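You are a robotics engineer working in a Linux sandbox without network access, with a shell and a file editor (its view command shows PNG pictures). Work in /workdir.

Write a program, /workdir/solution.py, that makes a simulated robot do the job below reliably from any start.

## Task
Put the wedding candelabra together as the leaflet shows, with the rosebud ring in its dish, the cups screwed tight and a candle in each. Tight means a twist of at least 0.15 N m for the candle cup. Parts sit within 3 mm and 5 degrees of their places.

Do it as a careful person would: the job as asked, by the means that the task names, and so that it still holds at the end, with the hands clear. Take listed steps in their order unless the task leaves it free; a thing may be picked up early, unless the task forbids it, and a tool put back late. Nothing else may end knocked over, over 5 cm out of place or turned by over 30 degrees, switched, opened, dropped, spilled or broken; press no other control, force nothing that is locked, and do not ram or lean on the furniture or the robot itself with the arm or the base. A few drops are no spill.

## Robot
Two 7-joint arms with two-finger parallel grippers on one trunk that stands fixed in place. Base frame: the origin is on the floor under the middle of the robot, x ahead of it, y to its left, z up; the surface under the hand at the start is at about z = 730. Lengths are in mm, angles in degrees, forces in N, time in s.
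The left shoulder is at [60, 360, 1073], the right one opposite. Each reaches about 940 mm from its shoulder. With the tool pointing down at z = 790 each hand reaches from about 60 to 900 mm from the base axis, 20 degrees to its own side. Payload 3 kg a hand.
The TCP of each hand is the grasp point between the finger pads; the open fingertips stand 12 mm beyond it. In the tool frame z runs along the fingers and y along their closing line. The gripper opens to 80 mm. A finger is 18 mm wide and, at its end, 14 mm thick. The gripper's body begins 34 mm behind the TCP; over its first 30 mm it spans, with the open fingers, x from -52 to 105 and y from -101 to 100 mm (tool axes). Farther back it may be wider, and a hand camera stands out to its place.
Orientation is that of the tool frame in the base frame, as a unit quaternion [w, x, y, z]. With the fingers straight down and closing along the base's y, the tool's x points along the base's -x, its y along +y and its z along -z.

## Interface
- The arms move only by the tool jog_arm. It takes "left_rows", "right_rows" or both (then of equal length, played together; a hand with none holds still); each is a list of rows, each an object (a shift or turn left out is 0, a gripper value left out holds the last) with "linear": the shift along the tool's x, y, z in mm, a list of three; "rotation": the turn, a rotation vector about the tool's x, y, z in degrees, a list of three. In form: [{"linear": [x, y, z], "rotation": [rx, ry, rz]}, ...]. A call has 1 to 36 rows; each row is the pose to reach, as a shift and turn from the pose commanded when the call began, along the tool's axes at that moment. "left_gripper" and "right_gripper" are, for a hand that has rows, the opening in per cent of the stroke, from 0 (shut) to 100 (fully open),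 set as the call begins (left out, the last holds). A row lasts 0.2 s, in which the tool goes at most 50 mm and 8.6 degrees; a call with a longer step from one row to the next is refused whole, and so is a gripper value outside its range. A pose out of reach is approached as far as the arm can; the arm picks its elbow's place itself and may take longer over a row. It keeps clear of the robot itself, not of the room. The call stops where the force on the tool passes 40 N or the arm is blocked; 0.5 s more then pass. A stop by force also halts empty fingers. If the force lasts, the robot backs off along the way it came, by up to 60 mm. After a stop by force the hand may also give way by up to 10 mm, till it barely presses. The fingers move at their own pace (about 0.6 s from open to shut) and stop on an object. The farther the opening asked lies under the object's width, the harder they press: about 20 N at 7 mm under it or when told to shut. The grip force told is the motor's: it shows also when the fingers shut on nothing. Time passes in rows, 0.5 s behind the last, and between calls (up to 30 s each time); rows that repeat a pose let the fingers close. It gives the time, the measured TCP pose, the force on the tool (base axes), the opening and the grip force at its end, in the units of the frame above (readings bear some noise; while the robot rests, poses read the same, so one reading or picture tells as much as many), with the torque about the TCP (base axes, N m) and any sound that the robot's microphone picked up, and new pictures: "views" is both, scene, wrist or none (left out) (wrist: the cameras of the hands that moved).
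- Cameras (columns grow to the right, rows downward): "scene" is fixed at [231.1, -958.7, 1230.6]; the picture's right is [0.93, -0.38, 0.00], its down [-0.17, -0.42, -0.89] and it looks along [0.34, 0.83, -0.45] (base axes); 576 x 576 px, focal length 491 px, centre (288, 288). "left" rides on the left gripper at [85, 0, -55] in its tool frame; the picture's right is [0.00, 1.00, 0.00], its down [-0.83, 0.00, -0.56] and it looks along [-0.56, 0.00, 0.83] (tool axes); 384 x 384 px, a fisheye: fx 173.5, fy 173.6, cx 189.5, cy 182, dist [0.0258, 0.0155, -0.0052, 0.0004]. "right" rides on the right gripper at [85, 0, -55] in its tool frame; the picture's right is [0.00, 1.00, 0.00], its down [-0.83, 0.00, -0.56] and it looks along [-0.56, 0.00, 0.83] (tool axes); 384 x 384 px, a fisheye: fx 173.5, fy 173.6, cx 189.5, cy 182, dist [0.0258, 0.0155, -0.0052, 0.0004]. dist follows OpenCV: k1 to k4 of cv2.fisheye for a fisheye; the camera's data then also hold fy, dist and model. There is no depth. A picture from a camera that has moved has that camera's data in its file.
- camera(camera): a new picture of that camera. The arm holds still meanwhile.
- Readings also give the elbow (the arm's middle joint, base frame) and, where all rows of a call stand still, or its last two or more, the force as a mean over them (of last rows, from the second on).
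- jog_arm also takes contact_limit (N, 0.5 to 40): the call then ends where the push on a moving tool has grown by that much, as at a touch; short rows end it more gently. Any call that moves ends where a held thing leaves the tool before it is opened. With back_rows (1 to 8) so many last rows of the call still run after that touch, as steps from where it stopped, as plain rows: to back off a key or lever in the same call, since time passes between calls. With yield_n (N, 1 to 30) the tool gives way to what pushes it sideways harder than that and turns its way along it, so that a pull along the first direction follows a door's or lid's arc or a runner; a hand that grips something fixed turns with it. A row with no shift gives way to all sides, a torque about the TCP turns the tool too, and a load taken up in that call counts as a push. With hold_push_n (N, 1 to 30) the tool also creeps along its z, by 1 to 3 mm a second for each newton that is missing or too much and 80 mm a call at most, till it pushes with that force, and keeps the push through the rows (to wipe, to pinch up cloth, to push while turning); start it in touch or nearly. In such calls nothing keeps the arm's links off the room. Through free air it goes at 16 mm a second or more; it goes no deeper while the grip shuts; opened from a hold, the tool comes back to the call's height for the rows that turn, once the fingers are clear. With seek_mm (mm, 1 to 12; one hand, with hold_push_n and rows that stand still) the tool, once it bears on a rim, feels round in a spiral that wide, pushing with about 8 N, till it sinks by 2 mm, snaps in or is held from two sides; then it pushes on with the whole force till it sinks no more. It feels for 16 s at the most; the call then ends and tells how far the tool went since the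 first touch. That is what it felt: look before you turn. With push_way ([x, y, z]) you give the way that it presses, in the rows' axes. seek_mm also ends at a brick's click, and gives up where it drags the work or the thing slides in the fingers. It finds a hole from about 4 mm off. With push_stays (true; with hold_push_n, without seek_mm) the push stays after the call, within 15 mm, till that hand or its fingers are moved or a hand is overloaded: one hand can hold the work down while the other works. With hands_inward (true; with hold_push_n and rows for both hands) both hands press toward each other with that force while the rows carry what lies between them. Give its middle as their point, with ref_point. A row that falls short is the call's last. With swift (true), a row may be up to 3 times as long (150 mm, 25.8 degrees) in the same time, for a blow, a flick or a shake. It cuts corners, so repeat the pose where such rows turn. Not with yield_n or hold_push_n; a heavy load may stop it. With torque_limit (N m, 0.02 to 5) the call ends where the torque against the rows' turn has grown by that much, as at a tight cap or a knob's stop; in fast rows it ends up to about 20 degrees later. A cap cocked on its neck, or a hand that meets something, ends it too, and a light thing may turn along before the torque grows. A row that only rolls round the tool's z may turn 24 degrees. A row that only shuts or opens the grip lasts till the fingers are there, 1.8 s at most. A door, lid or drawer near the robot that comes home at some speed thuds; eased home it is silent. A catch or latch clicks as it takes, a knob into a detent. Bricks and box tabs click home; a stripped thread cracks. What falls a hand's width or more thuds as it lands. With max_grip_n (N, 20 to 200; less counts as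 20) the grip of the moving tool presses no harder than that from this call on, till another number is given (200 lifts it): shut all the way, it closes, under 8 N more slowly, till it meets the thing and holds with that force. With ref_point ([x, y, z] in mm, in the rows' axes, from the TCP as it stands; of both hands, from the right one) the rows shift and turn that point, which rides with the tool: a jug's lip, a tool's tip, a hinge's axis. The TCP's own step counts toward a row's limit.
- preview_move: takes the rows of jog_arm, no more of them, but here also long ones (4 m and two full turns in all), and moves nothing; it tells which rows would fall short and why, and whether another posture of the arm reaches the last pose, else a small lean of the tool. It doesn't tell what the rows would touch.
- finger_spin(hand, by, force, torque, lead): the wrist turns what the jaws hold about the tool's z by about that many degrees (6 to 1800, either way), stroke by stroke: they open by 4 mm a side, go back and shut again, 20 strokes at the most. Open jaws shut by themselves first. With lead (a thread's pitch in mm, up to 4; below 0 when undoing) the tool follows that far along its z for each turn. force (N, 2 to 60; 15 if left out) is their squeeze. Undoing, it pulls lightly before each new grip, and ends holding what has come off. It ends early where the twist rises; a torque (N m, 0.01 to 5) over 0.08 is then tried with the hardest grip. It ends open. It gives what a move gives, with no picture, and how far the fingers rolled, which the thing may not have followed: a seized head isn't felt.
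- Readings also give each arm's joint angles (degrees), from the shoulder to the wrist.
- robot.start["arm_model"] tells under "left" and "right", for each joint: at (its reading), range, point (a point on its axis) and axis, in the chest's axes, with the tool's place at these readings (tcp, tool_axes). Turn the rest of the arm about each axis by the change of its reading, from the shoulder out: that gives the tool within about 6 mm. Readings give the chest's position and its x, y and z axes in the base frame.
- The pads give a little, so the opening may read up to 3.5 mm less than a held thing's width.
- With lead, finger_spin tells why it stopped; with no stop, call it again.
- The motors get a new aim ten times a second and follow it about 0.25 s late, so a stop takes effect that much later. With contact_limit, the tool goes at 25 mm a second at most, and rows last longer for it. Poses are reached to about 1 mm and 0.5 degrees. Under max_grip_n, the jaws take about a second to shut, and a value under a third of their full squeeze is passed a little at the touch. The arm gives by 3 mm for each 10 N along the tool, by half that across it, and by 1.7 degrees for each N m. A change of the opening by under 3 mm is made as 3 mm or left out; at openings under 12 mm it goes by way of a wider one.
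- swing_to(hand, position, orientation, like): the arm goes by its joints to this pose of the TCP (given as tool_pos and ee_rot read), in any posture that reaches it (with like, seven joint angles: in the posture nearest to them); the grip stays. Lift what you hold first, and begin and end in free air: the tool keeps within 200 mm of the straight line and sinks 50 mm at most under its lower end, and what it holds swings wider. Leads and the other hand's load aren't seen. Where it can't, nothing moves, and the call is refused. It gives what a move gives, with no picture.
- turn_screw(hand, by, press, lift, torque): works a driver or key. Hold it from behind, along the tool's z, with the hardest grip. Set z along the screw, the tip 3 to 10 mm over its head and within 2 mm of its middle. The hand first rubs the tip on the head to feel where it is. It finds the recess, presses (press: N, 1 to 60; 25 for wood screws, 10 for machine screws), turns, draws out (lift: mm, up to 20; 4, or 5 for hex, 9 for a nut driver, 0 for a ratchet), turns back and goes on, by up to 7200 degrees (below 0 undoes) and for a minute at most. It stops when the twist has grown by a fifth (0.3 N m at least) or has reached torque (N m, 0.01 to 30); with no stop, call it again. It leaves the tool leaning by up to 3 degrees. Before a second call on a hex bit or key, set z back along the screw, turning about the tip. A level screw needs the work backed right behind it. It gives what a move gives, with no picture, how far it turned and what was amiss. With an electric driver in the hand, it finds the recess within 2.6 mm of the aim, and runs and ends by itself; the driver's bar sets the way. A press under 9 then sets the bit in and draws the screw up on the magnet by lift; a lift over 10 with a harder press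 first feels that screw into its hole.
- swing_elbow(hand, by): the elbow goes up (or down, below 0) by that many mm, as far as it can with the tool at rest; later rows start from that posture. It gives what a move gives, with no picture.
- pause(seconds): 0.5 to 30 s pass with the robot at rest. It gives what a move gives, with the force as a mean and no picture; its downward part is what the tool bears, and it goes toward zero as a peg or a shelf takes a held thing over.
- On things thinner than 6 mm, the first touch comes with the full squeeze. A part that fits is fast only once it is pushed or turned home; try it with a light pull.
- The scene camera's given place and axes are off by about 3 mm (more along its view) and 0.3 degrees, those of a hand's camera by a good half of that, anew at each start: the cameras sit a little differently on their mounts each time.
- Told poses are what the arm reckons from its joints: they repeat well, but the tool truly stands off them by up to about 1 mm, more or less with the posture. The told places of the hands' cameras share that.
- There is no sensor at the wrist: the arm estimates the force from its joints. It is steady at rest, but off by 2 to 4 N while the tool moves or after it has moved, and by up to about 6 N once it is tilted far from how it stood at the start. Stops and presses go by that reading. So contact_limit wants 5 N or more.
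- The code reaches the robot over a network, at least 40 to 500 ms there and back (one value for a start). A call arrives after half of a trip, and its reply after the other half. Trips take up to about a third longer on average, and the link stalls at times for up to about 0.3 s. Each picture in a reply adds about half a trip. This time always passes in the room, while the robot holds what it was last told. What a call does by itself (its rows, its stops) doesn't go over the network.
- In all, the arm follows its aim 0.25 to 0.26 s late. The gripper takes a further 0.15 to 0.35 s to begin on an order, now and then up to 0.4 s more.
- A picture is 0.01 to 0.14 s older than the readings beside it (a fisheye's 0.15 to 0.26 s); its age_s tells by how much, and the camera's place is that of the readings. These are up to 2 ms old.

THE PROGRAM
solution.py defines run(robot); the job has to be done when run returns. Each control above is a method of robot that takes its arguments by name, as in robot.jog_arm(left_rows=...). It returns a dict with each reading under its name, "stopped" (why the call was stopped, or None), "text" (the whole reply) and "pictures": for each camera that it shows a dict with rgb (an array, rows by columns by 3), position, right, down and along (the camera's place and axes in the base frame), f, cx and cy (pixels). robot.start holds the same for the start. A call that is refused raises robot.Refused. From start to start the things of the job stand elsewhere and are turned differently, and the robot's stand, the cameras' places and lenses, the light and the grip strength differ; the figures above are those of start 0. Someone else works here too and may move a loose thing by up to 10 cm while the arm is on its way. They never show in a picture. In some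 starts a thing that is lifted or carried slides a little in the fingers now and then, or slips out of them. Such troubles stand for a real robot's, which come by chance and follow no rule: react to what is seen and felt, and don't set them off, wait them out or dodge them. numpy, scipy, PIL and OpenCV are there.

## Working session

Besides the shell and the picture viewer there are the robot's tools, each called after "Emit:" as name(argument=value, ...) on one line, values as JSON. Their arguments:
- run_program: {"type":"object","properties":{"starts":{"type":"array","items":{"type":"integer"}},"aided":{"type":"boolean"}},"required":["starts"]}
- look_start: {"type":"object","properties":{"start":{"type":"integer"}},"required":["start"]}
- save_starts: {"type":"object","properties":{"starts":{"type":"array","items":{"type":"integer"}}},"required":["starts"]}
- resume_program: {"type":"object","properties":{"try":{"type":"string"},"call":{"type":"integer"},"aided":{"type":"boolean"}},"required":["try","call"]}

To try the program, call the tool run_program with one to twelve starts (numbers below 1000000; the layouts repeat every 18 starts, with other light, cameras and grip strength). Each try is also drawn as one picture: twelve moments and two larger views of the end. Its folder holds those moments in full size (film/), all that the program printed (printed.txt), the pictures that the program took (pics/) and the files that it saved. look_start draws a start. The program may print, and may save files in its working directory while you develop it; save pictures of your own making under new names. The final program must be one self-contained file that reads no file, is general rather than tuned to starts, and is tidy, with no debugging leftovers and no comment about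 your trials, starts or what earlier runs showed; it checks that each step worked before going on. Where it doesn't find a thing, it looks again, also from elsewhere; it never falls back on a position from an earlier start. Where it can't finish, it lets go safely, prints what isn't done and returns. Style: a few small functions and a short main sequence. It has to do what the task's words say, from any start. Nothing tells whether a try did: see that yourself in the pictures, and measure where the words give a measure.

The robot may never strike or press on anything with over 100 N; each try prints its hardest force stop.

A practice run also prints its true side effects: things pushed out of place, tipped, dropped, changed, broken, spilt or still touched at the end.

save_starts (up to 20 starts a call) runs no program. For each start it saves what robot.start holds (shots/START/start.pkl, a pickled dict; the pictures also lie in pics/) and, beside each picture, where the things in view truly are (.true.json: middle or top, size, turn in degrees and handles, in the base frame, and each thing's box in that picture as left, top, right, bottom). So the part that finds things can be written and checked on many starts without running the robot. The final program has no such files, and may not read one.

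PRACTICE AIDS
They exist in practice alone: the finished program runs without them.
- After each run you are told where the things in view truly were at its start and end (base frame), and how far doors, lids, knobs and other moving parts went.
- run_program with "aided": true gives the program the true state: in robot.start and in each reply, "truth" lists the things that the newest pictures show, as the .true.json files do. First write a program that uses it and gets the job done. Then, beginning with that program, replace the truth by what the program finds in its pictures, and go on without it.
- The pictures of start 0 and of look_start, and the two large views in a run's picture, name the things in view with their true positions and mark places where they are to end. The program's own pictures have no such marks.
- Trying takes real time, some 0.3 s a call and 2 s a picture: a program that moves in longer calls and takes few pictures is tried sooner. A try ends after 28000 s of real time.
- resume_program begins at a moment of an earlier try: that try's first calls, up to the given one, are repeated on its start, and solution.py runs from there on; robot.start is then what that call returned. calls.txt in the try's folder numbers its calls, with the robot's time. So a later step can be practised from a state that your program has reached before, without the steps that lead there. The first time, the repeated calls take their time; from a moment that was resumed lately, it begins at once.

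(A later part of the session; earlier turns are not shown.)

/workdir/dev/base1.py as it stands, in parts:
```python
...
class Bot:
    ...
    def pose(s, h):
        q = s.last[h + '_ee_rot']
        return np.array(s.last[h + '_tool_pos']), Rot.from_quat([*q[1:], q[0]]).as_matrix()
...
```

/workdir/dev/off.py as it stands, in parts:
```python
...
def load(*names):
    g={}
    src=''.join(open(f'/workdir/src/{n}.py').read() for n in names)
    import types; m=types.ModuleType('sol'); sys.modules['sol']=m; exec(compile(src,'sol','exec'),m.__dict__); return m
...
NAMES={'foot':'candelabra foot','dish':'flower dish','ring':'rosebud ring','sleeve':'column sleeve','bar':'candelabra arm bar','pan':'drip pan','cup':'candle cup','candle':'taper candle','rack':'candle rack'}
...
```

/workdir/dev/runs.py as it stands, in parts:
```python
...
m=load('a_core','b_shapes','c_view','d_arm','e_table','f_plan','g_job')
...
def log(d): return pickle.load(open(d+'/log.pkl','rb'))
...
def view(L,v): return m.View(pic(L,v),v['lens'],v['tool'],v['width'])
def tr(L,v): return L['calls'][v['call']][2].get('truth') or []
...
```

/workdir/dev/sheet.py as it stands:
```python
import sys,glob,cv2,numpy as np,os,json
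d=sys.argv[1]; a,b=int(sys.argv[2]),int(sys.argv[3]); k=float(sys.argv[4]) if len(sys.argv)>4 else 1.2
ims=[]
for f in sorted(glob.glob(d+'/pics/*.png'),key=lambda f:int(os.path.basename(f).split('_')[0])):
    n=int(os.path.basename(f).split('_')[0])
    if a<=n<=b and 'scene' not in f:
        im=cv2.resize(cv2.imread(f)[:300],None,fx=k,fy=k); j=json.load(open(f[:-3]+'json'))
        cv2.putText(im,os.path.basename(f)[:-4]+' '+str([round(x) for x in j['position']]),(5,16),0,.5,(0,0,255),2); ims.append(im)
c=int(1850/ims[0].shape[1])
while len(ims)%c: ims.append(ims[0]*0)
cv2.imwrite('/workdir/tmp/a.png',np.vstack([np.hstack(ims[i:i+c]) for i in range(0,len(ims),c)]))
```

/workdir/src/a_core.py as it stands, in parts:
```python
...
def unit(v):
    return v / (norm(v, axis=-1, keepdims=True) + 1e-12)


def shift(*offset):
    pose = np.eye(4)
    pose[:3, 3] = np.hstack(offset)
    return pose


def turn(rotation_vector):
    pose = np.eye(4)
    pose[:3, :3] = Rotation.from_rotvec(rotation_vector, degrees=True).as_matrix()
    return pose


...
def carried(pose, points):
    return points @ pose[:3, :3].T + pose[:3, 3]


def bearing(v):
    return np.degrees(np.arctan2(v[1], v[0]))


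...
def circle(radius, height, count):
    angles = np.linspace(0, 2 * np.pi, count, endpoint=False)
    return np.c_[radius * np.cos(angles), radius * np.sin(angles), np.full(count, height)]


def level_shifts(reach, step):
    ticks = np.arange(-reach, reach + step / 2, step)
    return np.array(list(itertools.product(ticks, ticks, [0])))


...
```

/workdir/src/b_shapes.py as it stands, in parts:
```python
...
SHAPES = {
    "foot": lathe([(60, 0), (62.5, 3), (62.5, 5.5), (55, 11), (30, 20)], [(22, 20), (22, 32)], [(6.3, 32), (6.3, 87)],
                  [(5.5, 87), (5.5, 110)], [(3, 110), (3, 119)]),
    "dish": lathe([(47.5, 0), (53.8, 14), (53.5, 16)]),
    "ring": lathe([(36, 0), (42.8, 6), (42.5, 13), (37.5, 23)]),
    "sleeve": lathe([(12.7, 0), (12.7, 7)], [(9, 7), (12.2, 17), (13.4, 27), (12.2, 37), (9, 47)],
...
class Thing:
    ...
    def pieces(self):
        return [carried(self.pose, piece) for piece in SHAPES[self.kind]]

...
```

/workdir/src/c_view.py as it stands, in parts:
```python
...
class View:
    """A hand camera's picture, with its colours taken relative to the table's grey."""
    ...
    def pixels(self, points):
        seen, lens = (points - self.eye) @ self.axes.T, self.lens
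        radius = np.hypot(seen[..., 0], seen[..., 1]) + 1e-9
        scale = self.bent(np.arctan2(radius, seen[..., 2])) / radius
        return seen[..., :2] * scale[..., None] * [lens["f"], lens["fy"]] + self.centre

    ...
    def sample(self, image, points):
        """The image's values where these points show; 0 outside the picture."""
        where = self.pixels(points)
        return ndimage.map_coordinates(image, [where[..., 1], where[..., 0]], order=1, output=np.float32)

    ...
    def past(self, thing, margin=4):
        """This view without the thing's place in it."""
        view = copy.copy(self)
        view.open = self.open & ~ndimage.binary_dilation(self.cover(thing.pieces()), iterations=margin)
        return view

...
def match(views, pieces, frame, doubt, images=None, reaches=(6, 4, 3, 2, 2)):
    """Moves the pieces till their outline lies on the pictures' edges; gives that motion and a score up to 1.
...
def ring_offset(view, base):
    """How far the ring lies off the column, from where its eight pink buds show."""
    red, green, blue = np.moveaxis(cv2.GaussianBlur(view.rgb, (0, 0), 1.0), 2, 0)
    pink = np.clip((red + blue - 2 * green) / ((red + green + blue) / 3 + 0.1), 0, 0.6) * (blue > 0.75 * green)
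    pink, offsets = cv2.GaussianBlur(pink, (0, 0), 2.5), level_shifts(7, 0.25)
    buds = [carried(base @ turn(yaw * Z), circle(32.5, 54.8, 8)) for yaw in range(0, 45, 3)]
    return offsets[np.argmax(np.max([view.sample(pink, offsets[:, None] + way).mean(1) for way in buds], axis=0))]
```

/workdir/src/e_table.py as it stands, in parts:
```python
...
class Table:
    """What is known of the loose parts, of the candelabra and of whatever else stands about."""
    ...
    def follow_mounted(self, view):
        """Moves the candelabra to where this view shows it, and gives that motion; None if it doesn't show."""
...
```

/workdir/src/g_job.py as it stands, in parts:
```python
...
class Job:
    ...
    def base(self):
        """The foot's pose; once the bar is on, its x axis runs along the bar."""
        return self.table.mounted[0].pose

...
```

View /workdir/tmp/a.png

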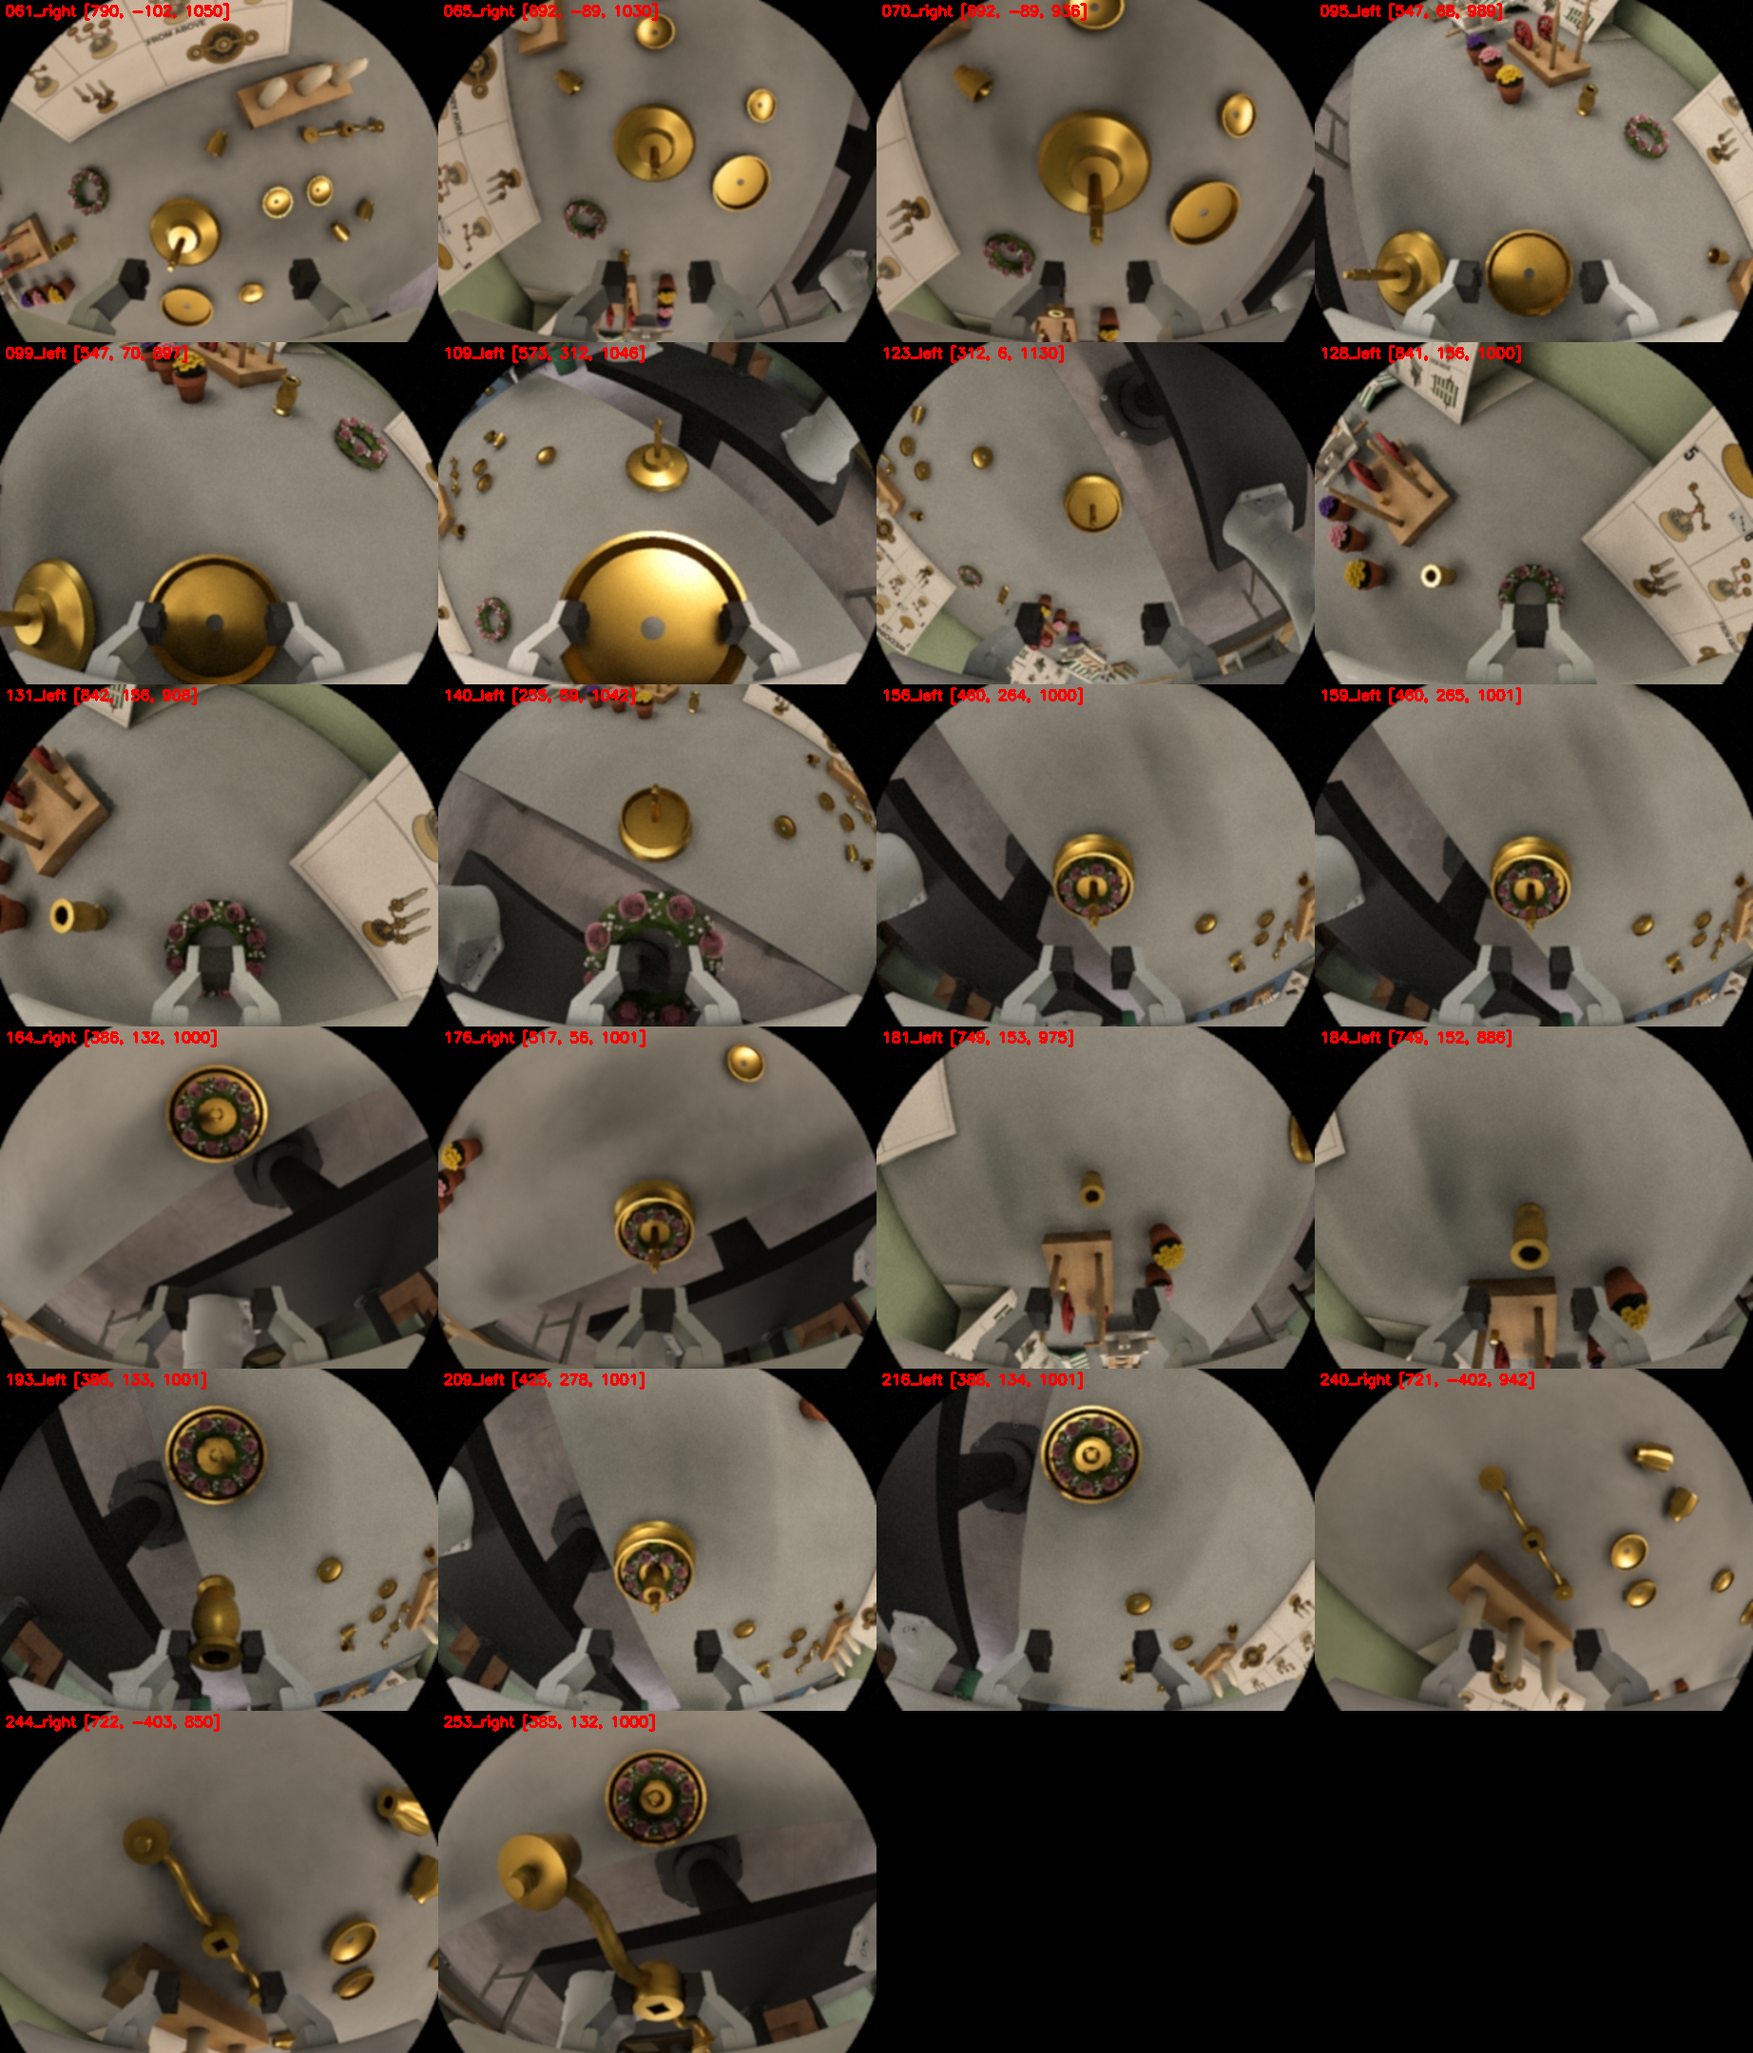

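```bash
cd /workdir && python3 dev/sheet.py runs/029_start108 100 300
```

```text
(no output)
```

View /workdir/tmp/a.png

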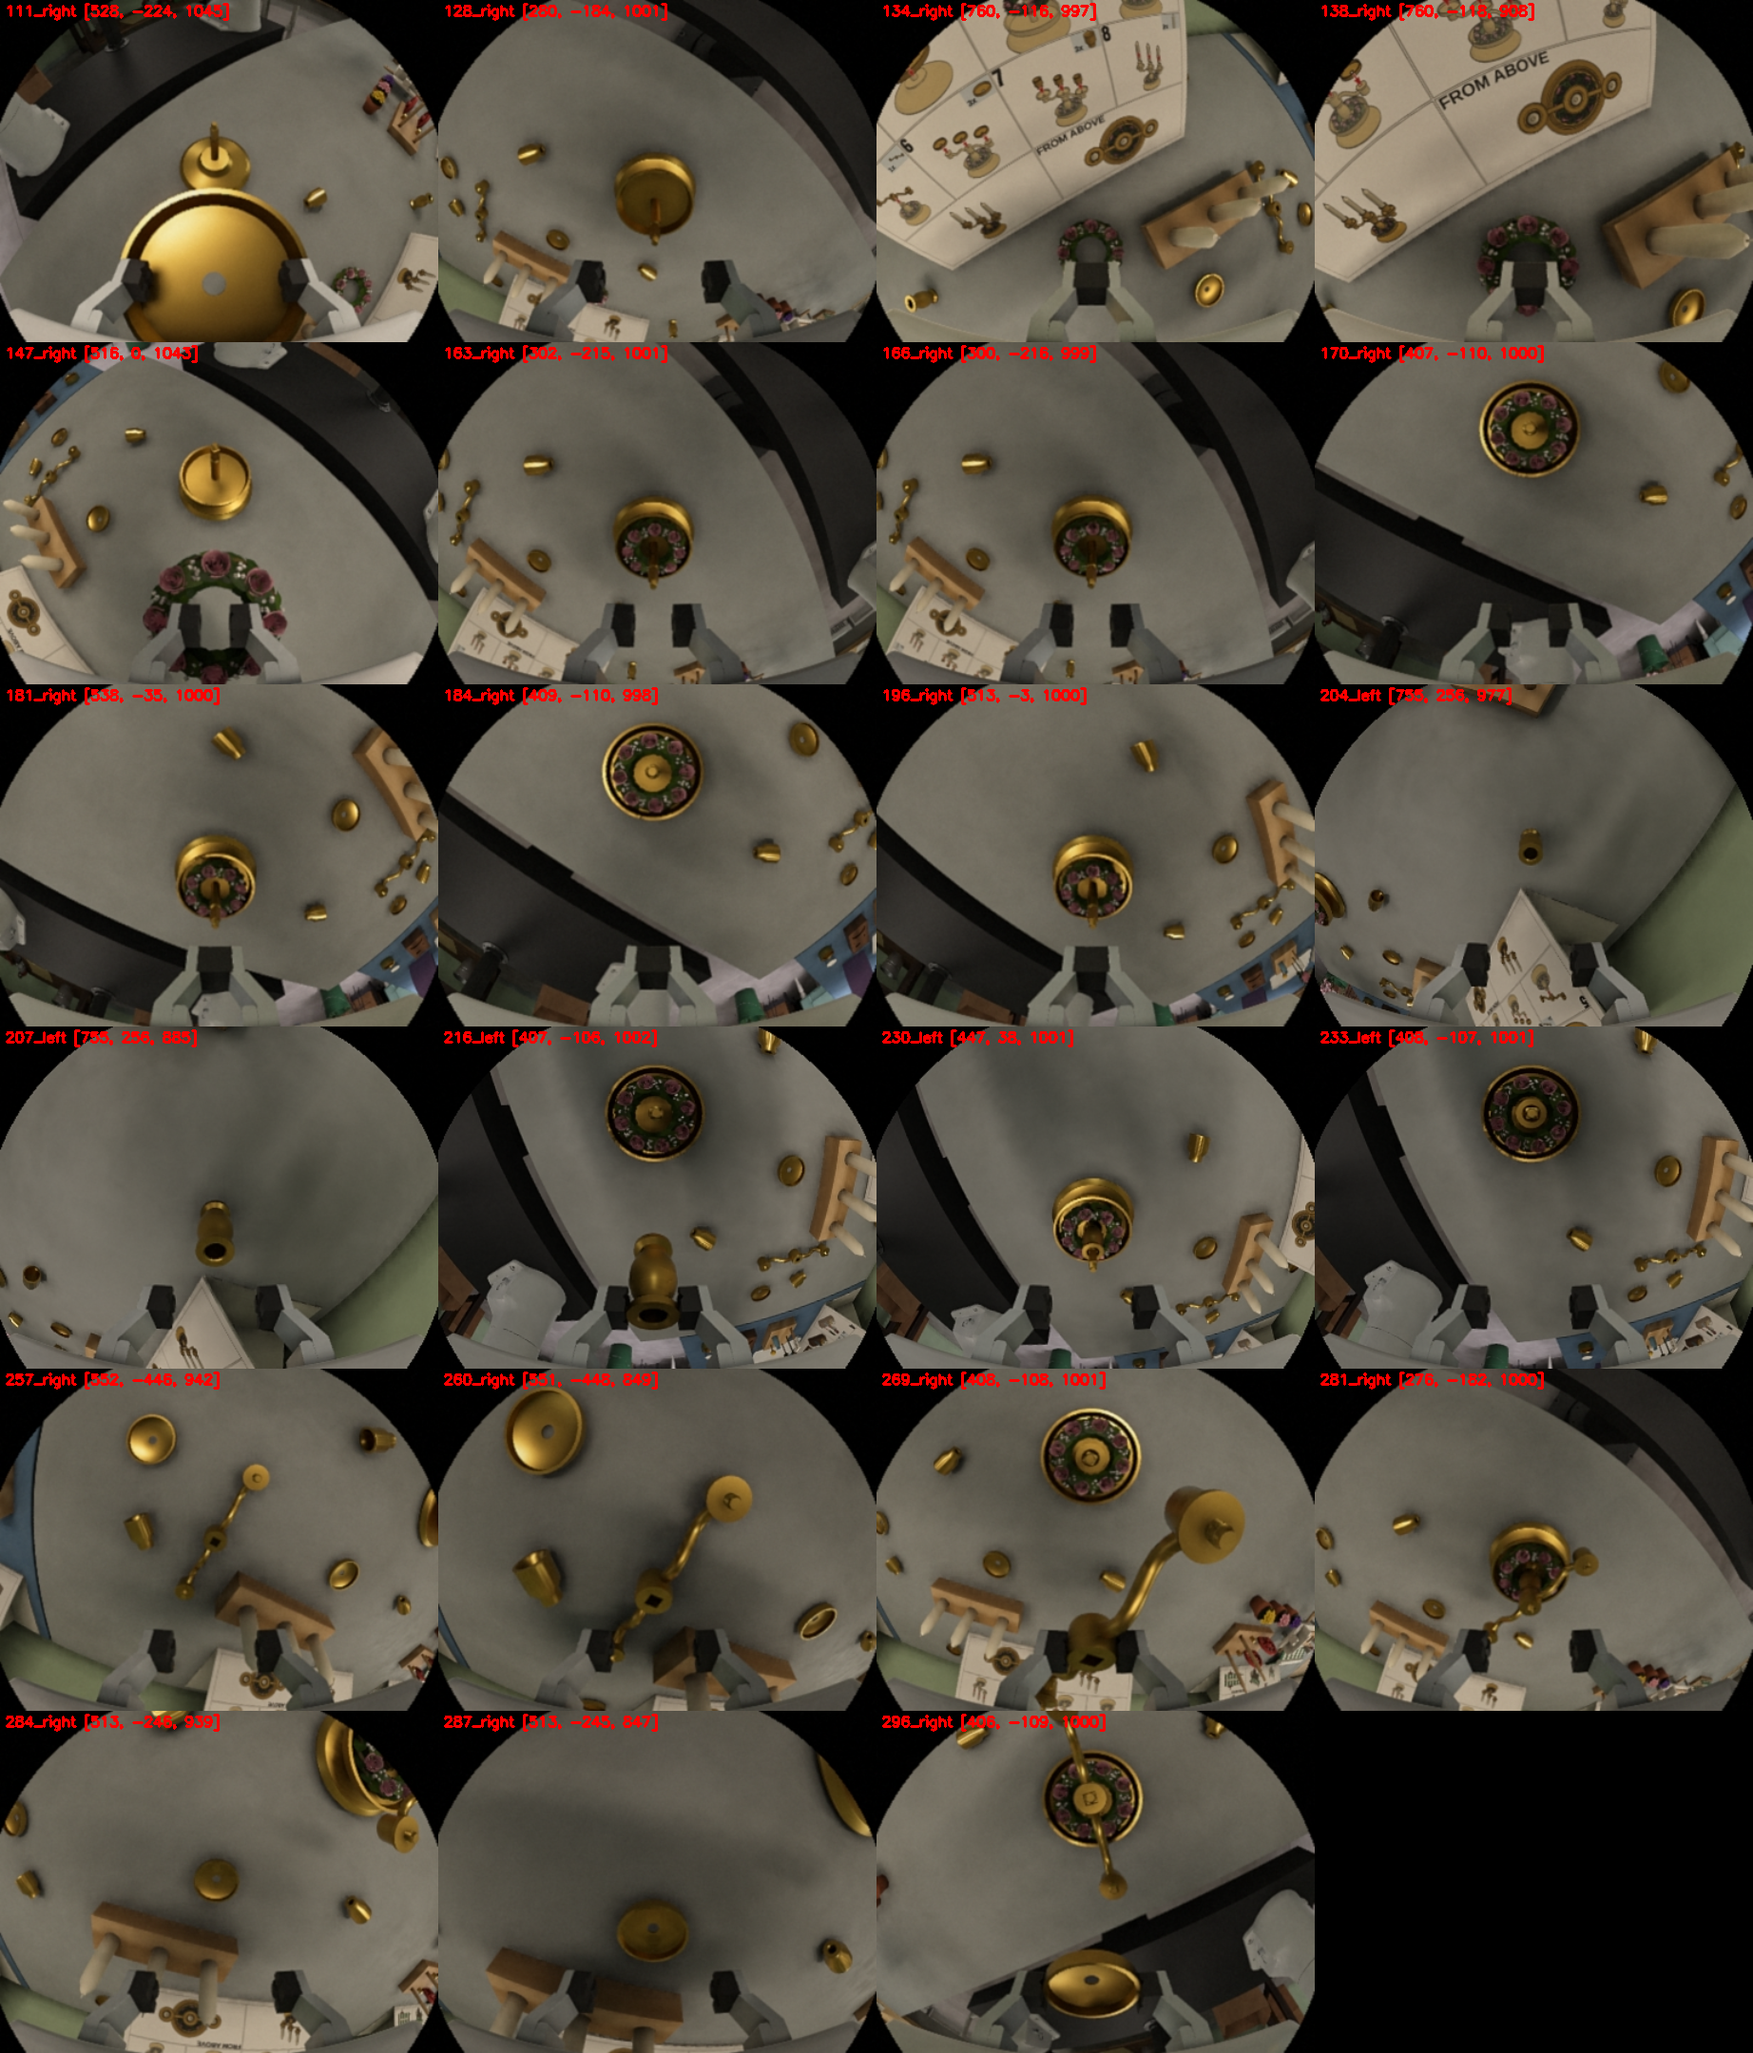

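```bash
cd /workdir && cat > dev/unaided.py <<'E'
import sys,glob,os,json; sys.path.insert(0,'/workdir/dev')
from runs import *
def views(d):
    for f in sorted(glob.glob(d+'/pics/*.png'),key=lambda f:int(os.path.basename(f).split('_')[0])):
        if 'scene' in f: continue
        j=json.load(open(f[:-3]+'json')); p={k:(np.array(v) if isinstance(v,list) else v) for k,v in j.items()}; p['rgb']=cv2.imread(f)[...,::-1].copy()
        A=np.array([p['right'],p['down'],p['along']]); B=np.array([[0,1,0],[-.829,0,-.559],[-.559,0,.829]])
        T=np.eye(4); T[:3,:3]=m.Rotation.from_matrix(A.T@B).as_matrix(); T[:3,3]=p['position']-T[:3,:3]@m.CAMERA
        yield os.path.basename(f)[:-4],m.View(p,np.zeros(3),T,44)
if __name__=='__main__':
    d=sys.argv[1]; base=m.shift(float(sys.argv[2]),float(sys.argv[3]),730)
    for n,V in views(d):
        r=norm((V.eye-base[:3,3])[:2])
        if int(n.split('_')[0])>int(sys.argv[4]) and V.eye[2]>990 and (r<15 or 140<r<160):
            P=[m.carried(base@m.shift(0,0,z),p) for k,z in (('foot',0),('dish',32)) for p in m.SHAPES[k]]
            mo,sc=m.match([V],P,base,(4,4,0,0,0,0))
            print(n,'top' if r<15 else 'aside %.0f'%m.bearing(V.eye-base[:3,3]),'%.2f'%sc,(mo@base)[:2,3].round(1),m.ring_offset(V,mo@base)[:2])
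E
python3 dev/unaided.py runs/029_start108 409 -107 160
```

```text
163_right aside -135 0.99 [ 408.9 -108.9] [-1.25 -1.25]
166_right aside -135 0.99 [ 408.8 -109.4] [-1.25 -0.75]
170_right top 1.00 [ 407.2 -108.9] [-0.5  -1.25]
181_right aside 29 0.98 [ 408.2 -108.9] [-1.25 -1.  ]
184_right top 0.98 [ 406.9 -109.2] [ 0. -1.]
196_right aside 45 0.98 [ 407.8 -109.2] [-0.75  0.  ]
216_left top 1.00 [ 408.5 -105.8] [-0.25 -1.  ]
230_left aside 75 0.96 [ 408.6 -106.3] [-2.   -0.25]
233_left top 1.00 [ 408.3 -105.9] [-0.5  -0.75]
269_right top 0.88 [ 408.6 -109. ] [-0.25 -1.  ]
281_right aside -150 0.93 [ 409.  -109.3] [-1. -2.]
296_right top 0.97 [ 408.1 -108. ] [0. 0.]
310_right aside -61 0.87 [ 408.4 -107.9] [-1.25 -1.75]
324_right top 0.93 [ 408.2 -109.4] [-3. -7.]
338_right aside -150 0.88 [ 409.2 -109.3] [-1.5  -1.75]
394_right top 0.98 [ 408.5 -109.3] [-4. -2.]
430_right top 0.78 [ 408.2 -109.3] [ 4. -1.]
444_right aside -150 0.83 [ 409.2 -109.3] [-1.5 -1.5]
460_right top 0.97 [ 408.7 -108.7] [-7. -3.]
475_right aside -105 0.89 [ 408.9 -108.2] [-1.75 -1.5 ]
478_right top 0.97 [ 408.4 -108.2] [-7. -2.]
510_left top 0.86 [ 407.2 -108.6] [-7.  -5.5]
526_left aside -150 0.82 [ 408.1 -108.3] [-2. -2.]
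529_left top 0.97 [ 407.9 -105.5] [-5.75 -6.75]
560_right top 0.97 [ 408.4 -108.5] [-7.   -3.75]
576_right aside -62 0.82 [ 408.5 -107.8] [-3. -3.]
581_left top 0.97 [ 408.3 -105.5] [-5. -7.]
614_right top 0.97 [ 407.7 -108.2] [-7. -4.]
628_right aside -76 0.85 [ 408.3 -107.8] [-3.25 -2.5 ]
646_right top 0.90 [ 408.1 -108.7] [-7. -7.]
661_right aside -149 0.83 [ 408.5 -109.1] [-2.75 -1.75]
679_right top 0.91 [ 407.5 -108.2] [-7.   -5.75]
692_right aside -61 0.66 [ 409.1 -106.9] [-5.25 -3.  ]
```

```bash
cd /workdir && cat > tmp/creep.py <<'E'
import sys,glob; sys.path.insert(0,'dev')
from runs import *
for d in sys.argv[1:]:
    L=log(d); out=[]; last=None
    for v in L['views']:
        if v['tag'].startswith('sight_from') and len(v['mounted'])>3:
            g=lambda n:[u for u in tr(L,v) if u['name']==NAMES[n]]
            if g('ring') and g('foot') and g('dish'):
                r,f,s=g('ring')[0],g('foot')[0],g('dish')[0]
                cur=np.array([*r['centre'][:2],r['yaw'],*s['centre'][:2],s['yaw'],*f['centre'][:2],f['yaw']])
                if last is None: first=cur
                if last is None or (cur!=last).any(): out.append('%s%d%s r%d,%d,%d d%d,%d,%d f%d,%d,%d'%(v['mounted'][-1][0],len(v['mounted']),v['tag'][11:13],*(cur-first)))
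                last=cur
    print(d[5:],' | '.join(out))
E
python3 tmp/creep.py runs/027_start{26,35,25,34} runs/028_* runs/025_start27
```

```text
027_start26 sleeve4as r0,0,0 d0,0,0 f0,0,0 | sleeve4ab r0,0,0 d0,0,-1 f-1,0,0 | cup9as r0,0,0 d-1,0,-1 f-1,0,0 | cup9ab r0,0,0 d0,0,-1 f-1,0,0 | cup10as r0,-1,0 d0,-1,-1 f-1,-1,-1 | cup10ab r0,-2,-1 d0,-1,-2 f-1,-2,-1 | cup11as r0,-2,-1 d0,-1,-2 f-1,-1,-1 | cup11ab r0,-1,0 d-1,-1,-1 f-2,-1,-1 | candle13as r0,-1,-1 d-1,-1,-2 f-2,-1,-1
027_start35 sleeve4as r0,0,0 d0,0,0 f0,0,0 | sleeve4ab r0,0,0 d0,0,-1 f-1,1,0 | pan7as r0,0,0 d0,0,0 f-1,1,0 | cup9as r-1,0,0 d0,0,0 f-1,0,0 | cup9ab r-1,0,0 d0,0,-1 f-1,0,-1 | cup10as r-1,-1,-1 d0,-1,-2 f-1,0,-1 | cup10ab r-2,-2,-2 d0,-2,-2 f-1,-1,-2 | cup11as r-2,-1,-2 d-1,-1,-2 f-1,-1,-2 | cup11ab r-3,-1,-2 d-1,-1,-2 f-2,-1,-2
027_start25 sleeve4as r0,0,0 d0,0,0 f0,0,0 | sleeve4ab r0,0,0 d1,0,0 f0,0,0 | cup9as r0,0,0 d0,0,0 f0,0,0 | cup9ab r-1,-1,-1 d0,0,-1 f-1,-1,-1 | cup10as r-1,-1,-1 d0,0,-1 f-1,-1,0 | cup10ab r-1,-2,-2 d0,-1,-2 f-1,-2,-1 | cup11as r-1,-1,-1 d-1,-1,-1 f-1,-1,-1 | cup11ab r-1,-1,0 d-1,0,0 f-2,-1,0
027_start34 sleeve4as r0,0,0 d0,0,0 f0,0,0 | cup9as r-1,0,0 d0,0,0 f0,0,0 | cup9ab r-1,0,0 d0,0,0 f-1,0,-1 | cup10as r-1,-1,-1 d0,-1,-1 f-1,0,-1 | cup10ab r-1,-1,-2 d-1,-1,-2 f-1,-1,-2 | cup11as r-2,-1,-2 d-1,-1,-2 f-1,-1,-3 | cup11ab r-2,-1,-2 d-1,-1,-2 f-1,-1,-2
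028_start20 sleeve4as r0,0,0 d0,0,0 f0,0,0 | sleeve4ab r0,-1,0 d0,-1,0 f0,-1,0 | pan7as r0,-1,1 d0,-1,0 f0,-1,0 | cup9ab r0,-1,0 d0,-1,-1 f0,-1,-1 | cup10as r0,-2,-1 d0,-2,-1 f1,-1,-2 | cup10ab r0,-3,-2 d0,-3,-2 f1,-2,-2 | cup11as r0,-3,-2 d0,-2,-2 f1,-2,-2 | cup11ab r0,-2,-2 d0,-2,-3 f1,-2,-3 | candle14as r0,-2,-2 d1,-2,-2 f1,-2,-2
028_start25 sleeve4as r0,0,0 d0,0,0 f0,0,0 | sleeve4ab r0,0,0 d0,0,0 f-1,-1,0 | bar5as r0,0,0 d0,0,0 f-1,0,0 | cup9ab r0,0,1 d-1,0,0 f-1,-1,0 | cup10as r-1,0,1 d-1,-1,0 f-1,-1,0 | cup10ab r0,0,1 d0,-1,0 f0,-1,0 | cup11as r0,-1,1 d0,-1,0 f-1,-1,0 | cup11ab r-3,2,-1 d-3,2,-1 f-4,1,-2
025_start27 sleeve4as r0,0,0 d0,0,0 f0,0,0 | sleeve4ab r0,-1,0 d0,-1,0 f0,-1,0 | cup9as r-1,0,0 d0,-1,0 f0,-1,0 | cup9ab r-1,0,-1 d-1,-1,-1 f0,-1,-1 | cup10as r-1,0,-1 d-1,-1,0 f0,-1,0 | cup10ab r-2,-1,-1 d-1,-2,-1 f-1,-2,-1 | cup11as r-3,-1,-1 d-2,-2,-1 f-1,-2,-1 | cup11ab r-2,-1,-1 d-1,-2,-1 f-1,-1,-1
```

```bash
cd /workdir && cat > tmp/ringlate.py <<'E'
import sys,glob; sys.path.insert(0,'dev')
from runs import *
from collections import defaultdict
D=[]
for d in sorted(glob.glob('runs/02[4578]_*')):
    try: L=log(d)
    except Exception as e: continue
    for v in L['views']:
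        if not v['tag'].startswith('sight_from') or len(v['mounted'])<3: continue
        if v['tag']=='sight_from_above' and len(v['mounted'])>4: continue
        g=lambda n:[np.array(u['centre'][:2]) for u in tr(L,v) if u['name']==NAMES[n]]
        if not(g('ring') and g('foot')): continue
        V=view(L,v); T=m.Table([],[m.Thing(k,p) for k,p in v['mounted']],None)
        if T.follow_mounted(V) is None: continue
        D.append((d[5:],v['call'],v['tag'],L['calls'][v['call']][2]['pictures'][v['side']],v['lens'],v['tool'],v['width'],[(t.kind,t.pose) for t in T.mounted],g('ring')[0]-g('foot')[0]))
pickle.dump(D,open('tmp/ringdata.pkl','wb')); print(len(D))
E
python3 tmp/ringlate.py; cat > tmp/ringeval.py <<'E'
import sys,glob; sys.path.insert(0,'dev')
from runs import *
from collections import defaultdict
D=pickle.load(open('tmp/ringdata.pkl','rb'))
def ev(f):
    R=defaultdict(list)
    for d,c,tag,p,lens,tool,w,mo,t in D:
        p=dict(p); p['rgb']=cv2.imdecode(p['rgb'],1); V=m.View(p,lens,tool,w); M=[m.Thing(*x) for x in mo]
        e=f(V,M)[:2]-t; u=m.unit((V.eye-M[0].pose[:3,3])[:2]); n=len(M)
        R[(tag[11:],3 if n<5 else 8 if n<9 else 11 if n<12 else 14,V.eye[2]>1050)].append([e@u,e@[-u[1],u[0]]])
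    for k in sorted(R):
        r=np.array(R[k]); print(k,len(r),'mean',r.mean(0).round(2),'sd',r.std(0).round(2),'max',np.sort(norm(r,axis=1))[-3:].round(1))
if __name__=='__main__': ev(lambda V,M:m.ring_offset(V,M[0].pose))
E
python3 tmp/ringeval.py
```

```text
412
('above', 3, np.False_) 89 mean [ 0.08 -0.  ] sd [1.04 0.93] max [3.6 3.9 4.7]
('aside', 3, np.False_) 89 mean [ 0.04 -0.12] sd [0.68 0.59] max [1.7 1.8 1.8]
('aside', 8, np.False_) 96 mean [0.76 0.1 ] sd [0.81 1.01] max [2.5 2.7 2.7]
('aside', 11, np.False_) 71 mean [ 0.88 -0.02] sd [0.9  0.84] max [2.8 3.1 3.1]
('aside', 14, np.False_) 29 mean [ 1.   -0.15] sd [0.97 0.88] max [2.5 2.7 3.1]
('aside', 14, np.True_) 38 mean [1.09 0.6 ] sd [1.06 1.06] max [3.  3.2 3.3]
```

```bash
cd /workdir && cat > tmp/ringeval2.py <<'E'
import sys; sys.path.insert(0,'tmp')
from ringeval import *
from scipy import ndimage
def pinkof(view,b=2.5):
    red, green, blue = np.moveaxis(cv2.GaussianBlur(view.rgb, (0, 0), 1.0), 2, 0)
    pink = np.clip((red + blue - 2 * green) / ((red + green + blue) / 3 + 0.1), 0, 0.6) * (blue > 0.75 * green)
    return pink
def lowbase(V,M):
    W=V
    for t in M[3:]: W=W.past(t,2)
    mo,_=m.match([W],M[0].pieces()+M[1].pieces(),M[0].pose,(3,3,0,0,0,0),reaches=(3,2,2)); return W,mo@M[0].pose
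def f1(V,M):
    return m.ring_offset(V,lowbase(V,M)[1])
def f2(V,M):
    W,base=lowbase(V,M); pink=cv2.GaussianBlur(pinkof(V),(0,0),2.5); offsets=m.level_shifts(7,.25)
    vis=cv2.GaussianBlur(np.float32(W.open),(0,0),2.5)
    buds=[m.carried(base@m.turn(y*m.Z),m.circle(32.5,54.8,8)) for y in range(0,45,3)]
    S=np.array([V.sample(pink,offsets[:,None]+w) for w in buds]); y,o=np.unravel_index(np.argmax(S.mean(2)),S.shape[:2])
    keep=V.sample(vis,offsets[o]+buds[y])>.8
    if keep.sum()<2: keep[:]=True
    y,o=np.unravel_index(np.argmax(S[...,keep].mean(2)),S.shape[:2]); return offsets[o]
def f3(V,M):
    W,base=lowbase(V,M); pink=cv2.GaussianBlur(np.float32(pinkof(V)>.12),(0,0),2.5); offsets=m.level_shifts(7,.25)
    buds=[m.carried(base@m.turn(y*m.Z),m.circle(32.5,54.8,8)) for y in range(0,45,3)]
    S=np.array([V.sample(pink,offsets[:,None]+w) for w in buds]); y,o=np.unravel_index(np.argmax(S.mean(2)),S.shape[:2]); return offsets[o]
if __name__=='__main__':
  for f in sys.argv[1:]: print(f); ev(globals()[f])
E
(python3 tmp/ringeval2.py f1 f3 > tmp/o1 & python3 tmp/ringeval2.py f2 > tmp/o2; wait); cat tmp/o1 tmp/o2
python3 - <<'E'
import sys; sys.path.insert(0,'/workdir/tmp'); sys.path.insert(0,'/workdir/dev')
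from ringeval2 import *
ims=[]
for d,c,tag,p,lens,tool,w,mo,t in D[3::34]:
    p=dict(p); p['rgb']=cv2.imdecode(p['rgb'],1); V=m.View(p,lens,tool,w); x,y=V.pixels(mo[0][1][:3,3]+50*m.Z).astype(int); y=max(y,50)
    a=p['rgb'][y-50:y+50,x-50:x+50,::-1]; b=np.uint8(pinkof(V)*400)[y-50:y+50,x-50:x+50,None].repeat(3,2)
    ims.append(cv2.resize(np.hstack([a,b]),None,fx=3,fy=3,interpolation=cv2.INTER_CUBIC))
cv2.imwrite('/workdir/tmp/a.png',np.vstack([np.hstack(ims[i:i+3]) for i in range(0,12,3)]))
E
```

```text
f1
('above', 3, np.False_) 89 mean [ 0.08 -0.  ] sd [1.04 0.93] max [3.6 3.9 4.7]
('aside', 3, np.False_) 89 mean [ 0.05 -0.11] sd [0.68 0.6 ] max [1.7 1.8 1.8]
('aside', 8, np.False_) 96 mean [0.68 0.07] sd [0.74 1.07] max [2.5 2.5 2.7]
('aside', 11, np.False_) 71 mean [0.55 0.02] sd [0.71 0.91] max [2.2 2.3 2.8]
('aside', 14, np.False_) 29 mean [ 0.73 -0.23] sd [0.86 0.83] max [2.3 2.5 2.5]
('aside', 14, np.True_) 38 mean [2.35 0.46] sd [1.85 1.19] max [5.4 7.2 7.3]
f3
('above', 3, np.False_) 89 mean [ 0.11 -0.01] sd [1.1  0.93] max [3.6 4.8 5.8]
('aside', 3, np.False_) 89 mean [-0.11 -0.07] sd [0.78 0.67] max [1.8 2.  2. ]
('aside', 8, np.False_) 96 mean [0.71 0.08] sd [0.79 1.18] max [2.7 2.7 3. ]
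('aside', 11, np.False_) 71 mean [ 0.58 -0.02] sd [0.76 0.99] max [2.6 2.6 3. ]
('aside', 14, np.False_) 29 mean [ 0.74 -0.16] sd [0.9  0.88] max [2.3 2.7 2.8]
('aside', 14, np.True_) 38 mean [2.3  0.38] sd [1.89 1.13] max [5.5 7.2 7.3]
f2
('above', 3, np.False_) 89 mean [ 0.08 -0.  ] sd [1.04 0.93] max [3.6 3.9 4.7]
('aside', 3, np.False_) 89 mean [ 0.11 -0.13] sd [0.68 0.61] max [1.7 1.8 1.8]
('aside', 8, np.False_) 96 mean [0.45 0.03] sd [0.86 1.17] max [2.5 2.7 3.7]
('aside', 11, np.False_) 71 mean [0.48 0.02] sd [0.74 0.91] max [2.3 2.3 2.4]
('aside', 14, np.False_) 29 mean [ 0.61 -0.27] sd [0.94 0.85] max [2.3 2.5 2.5]
('aside', 14, np.True_) 38 mean [ 2.39 -0.4 ] sd [2.01 1.57] max [5.7 7.3 7.4]
```

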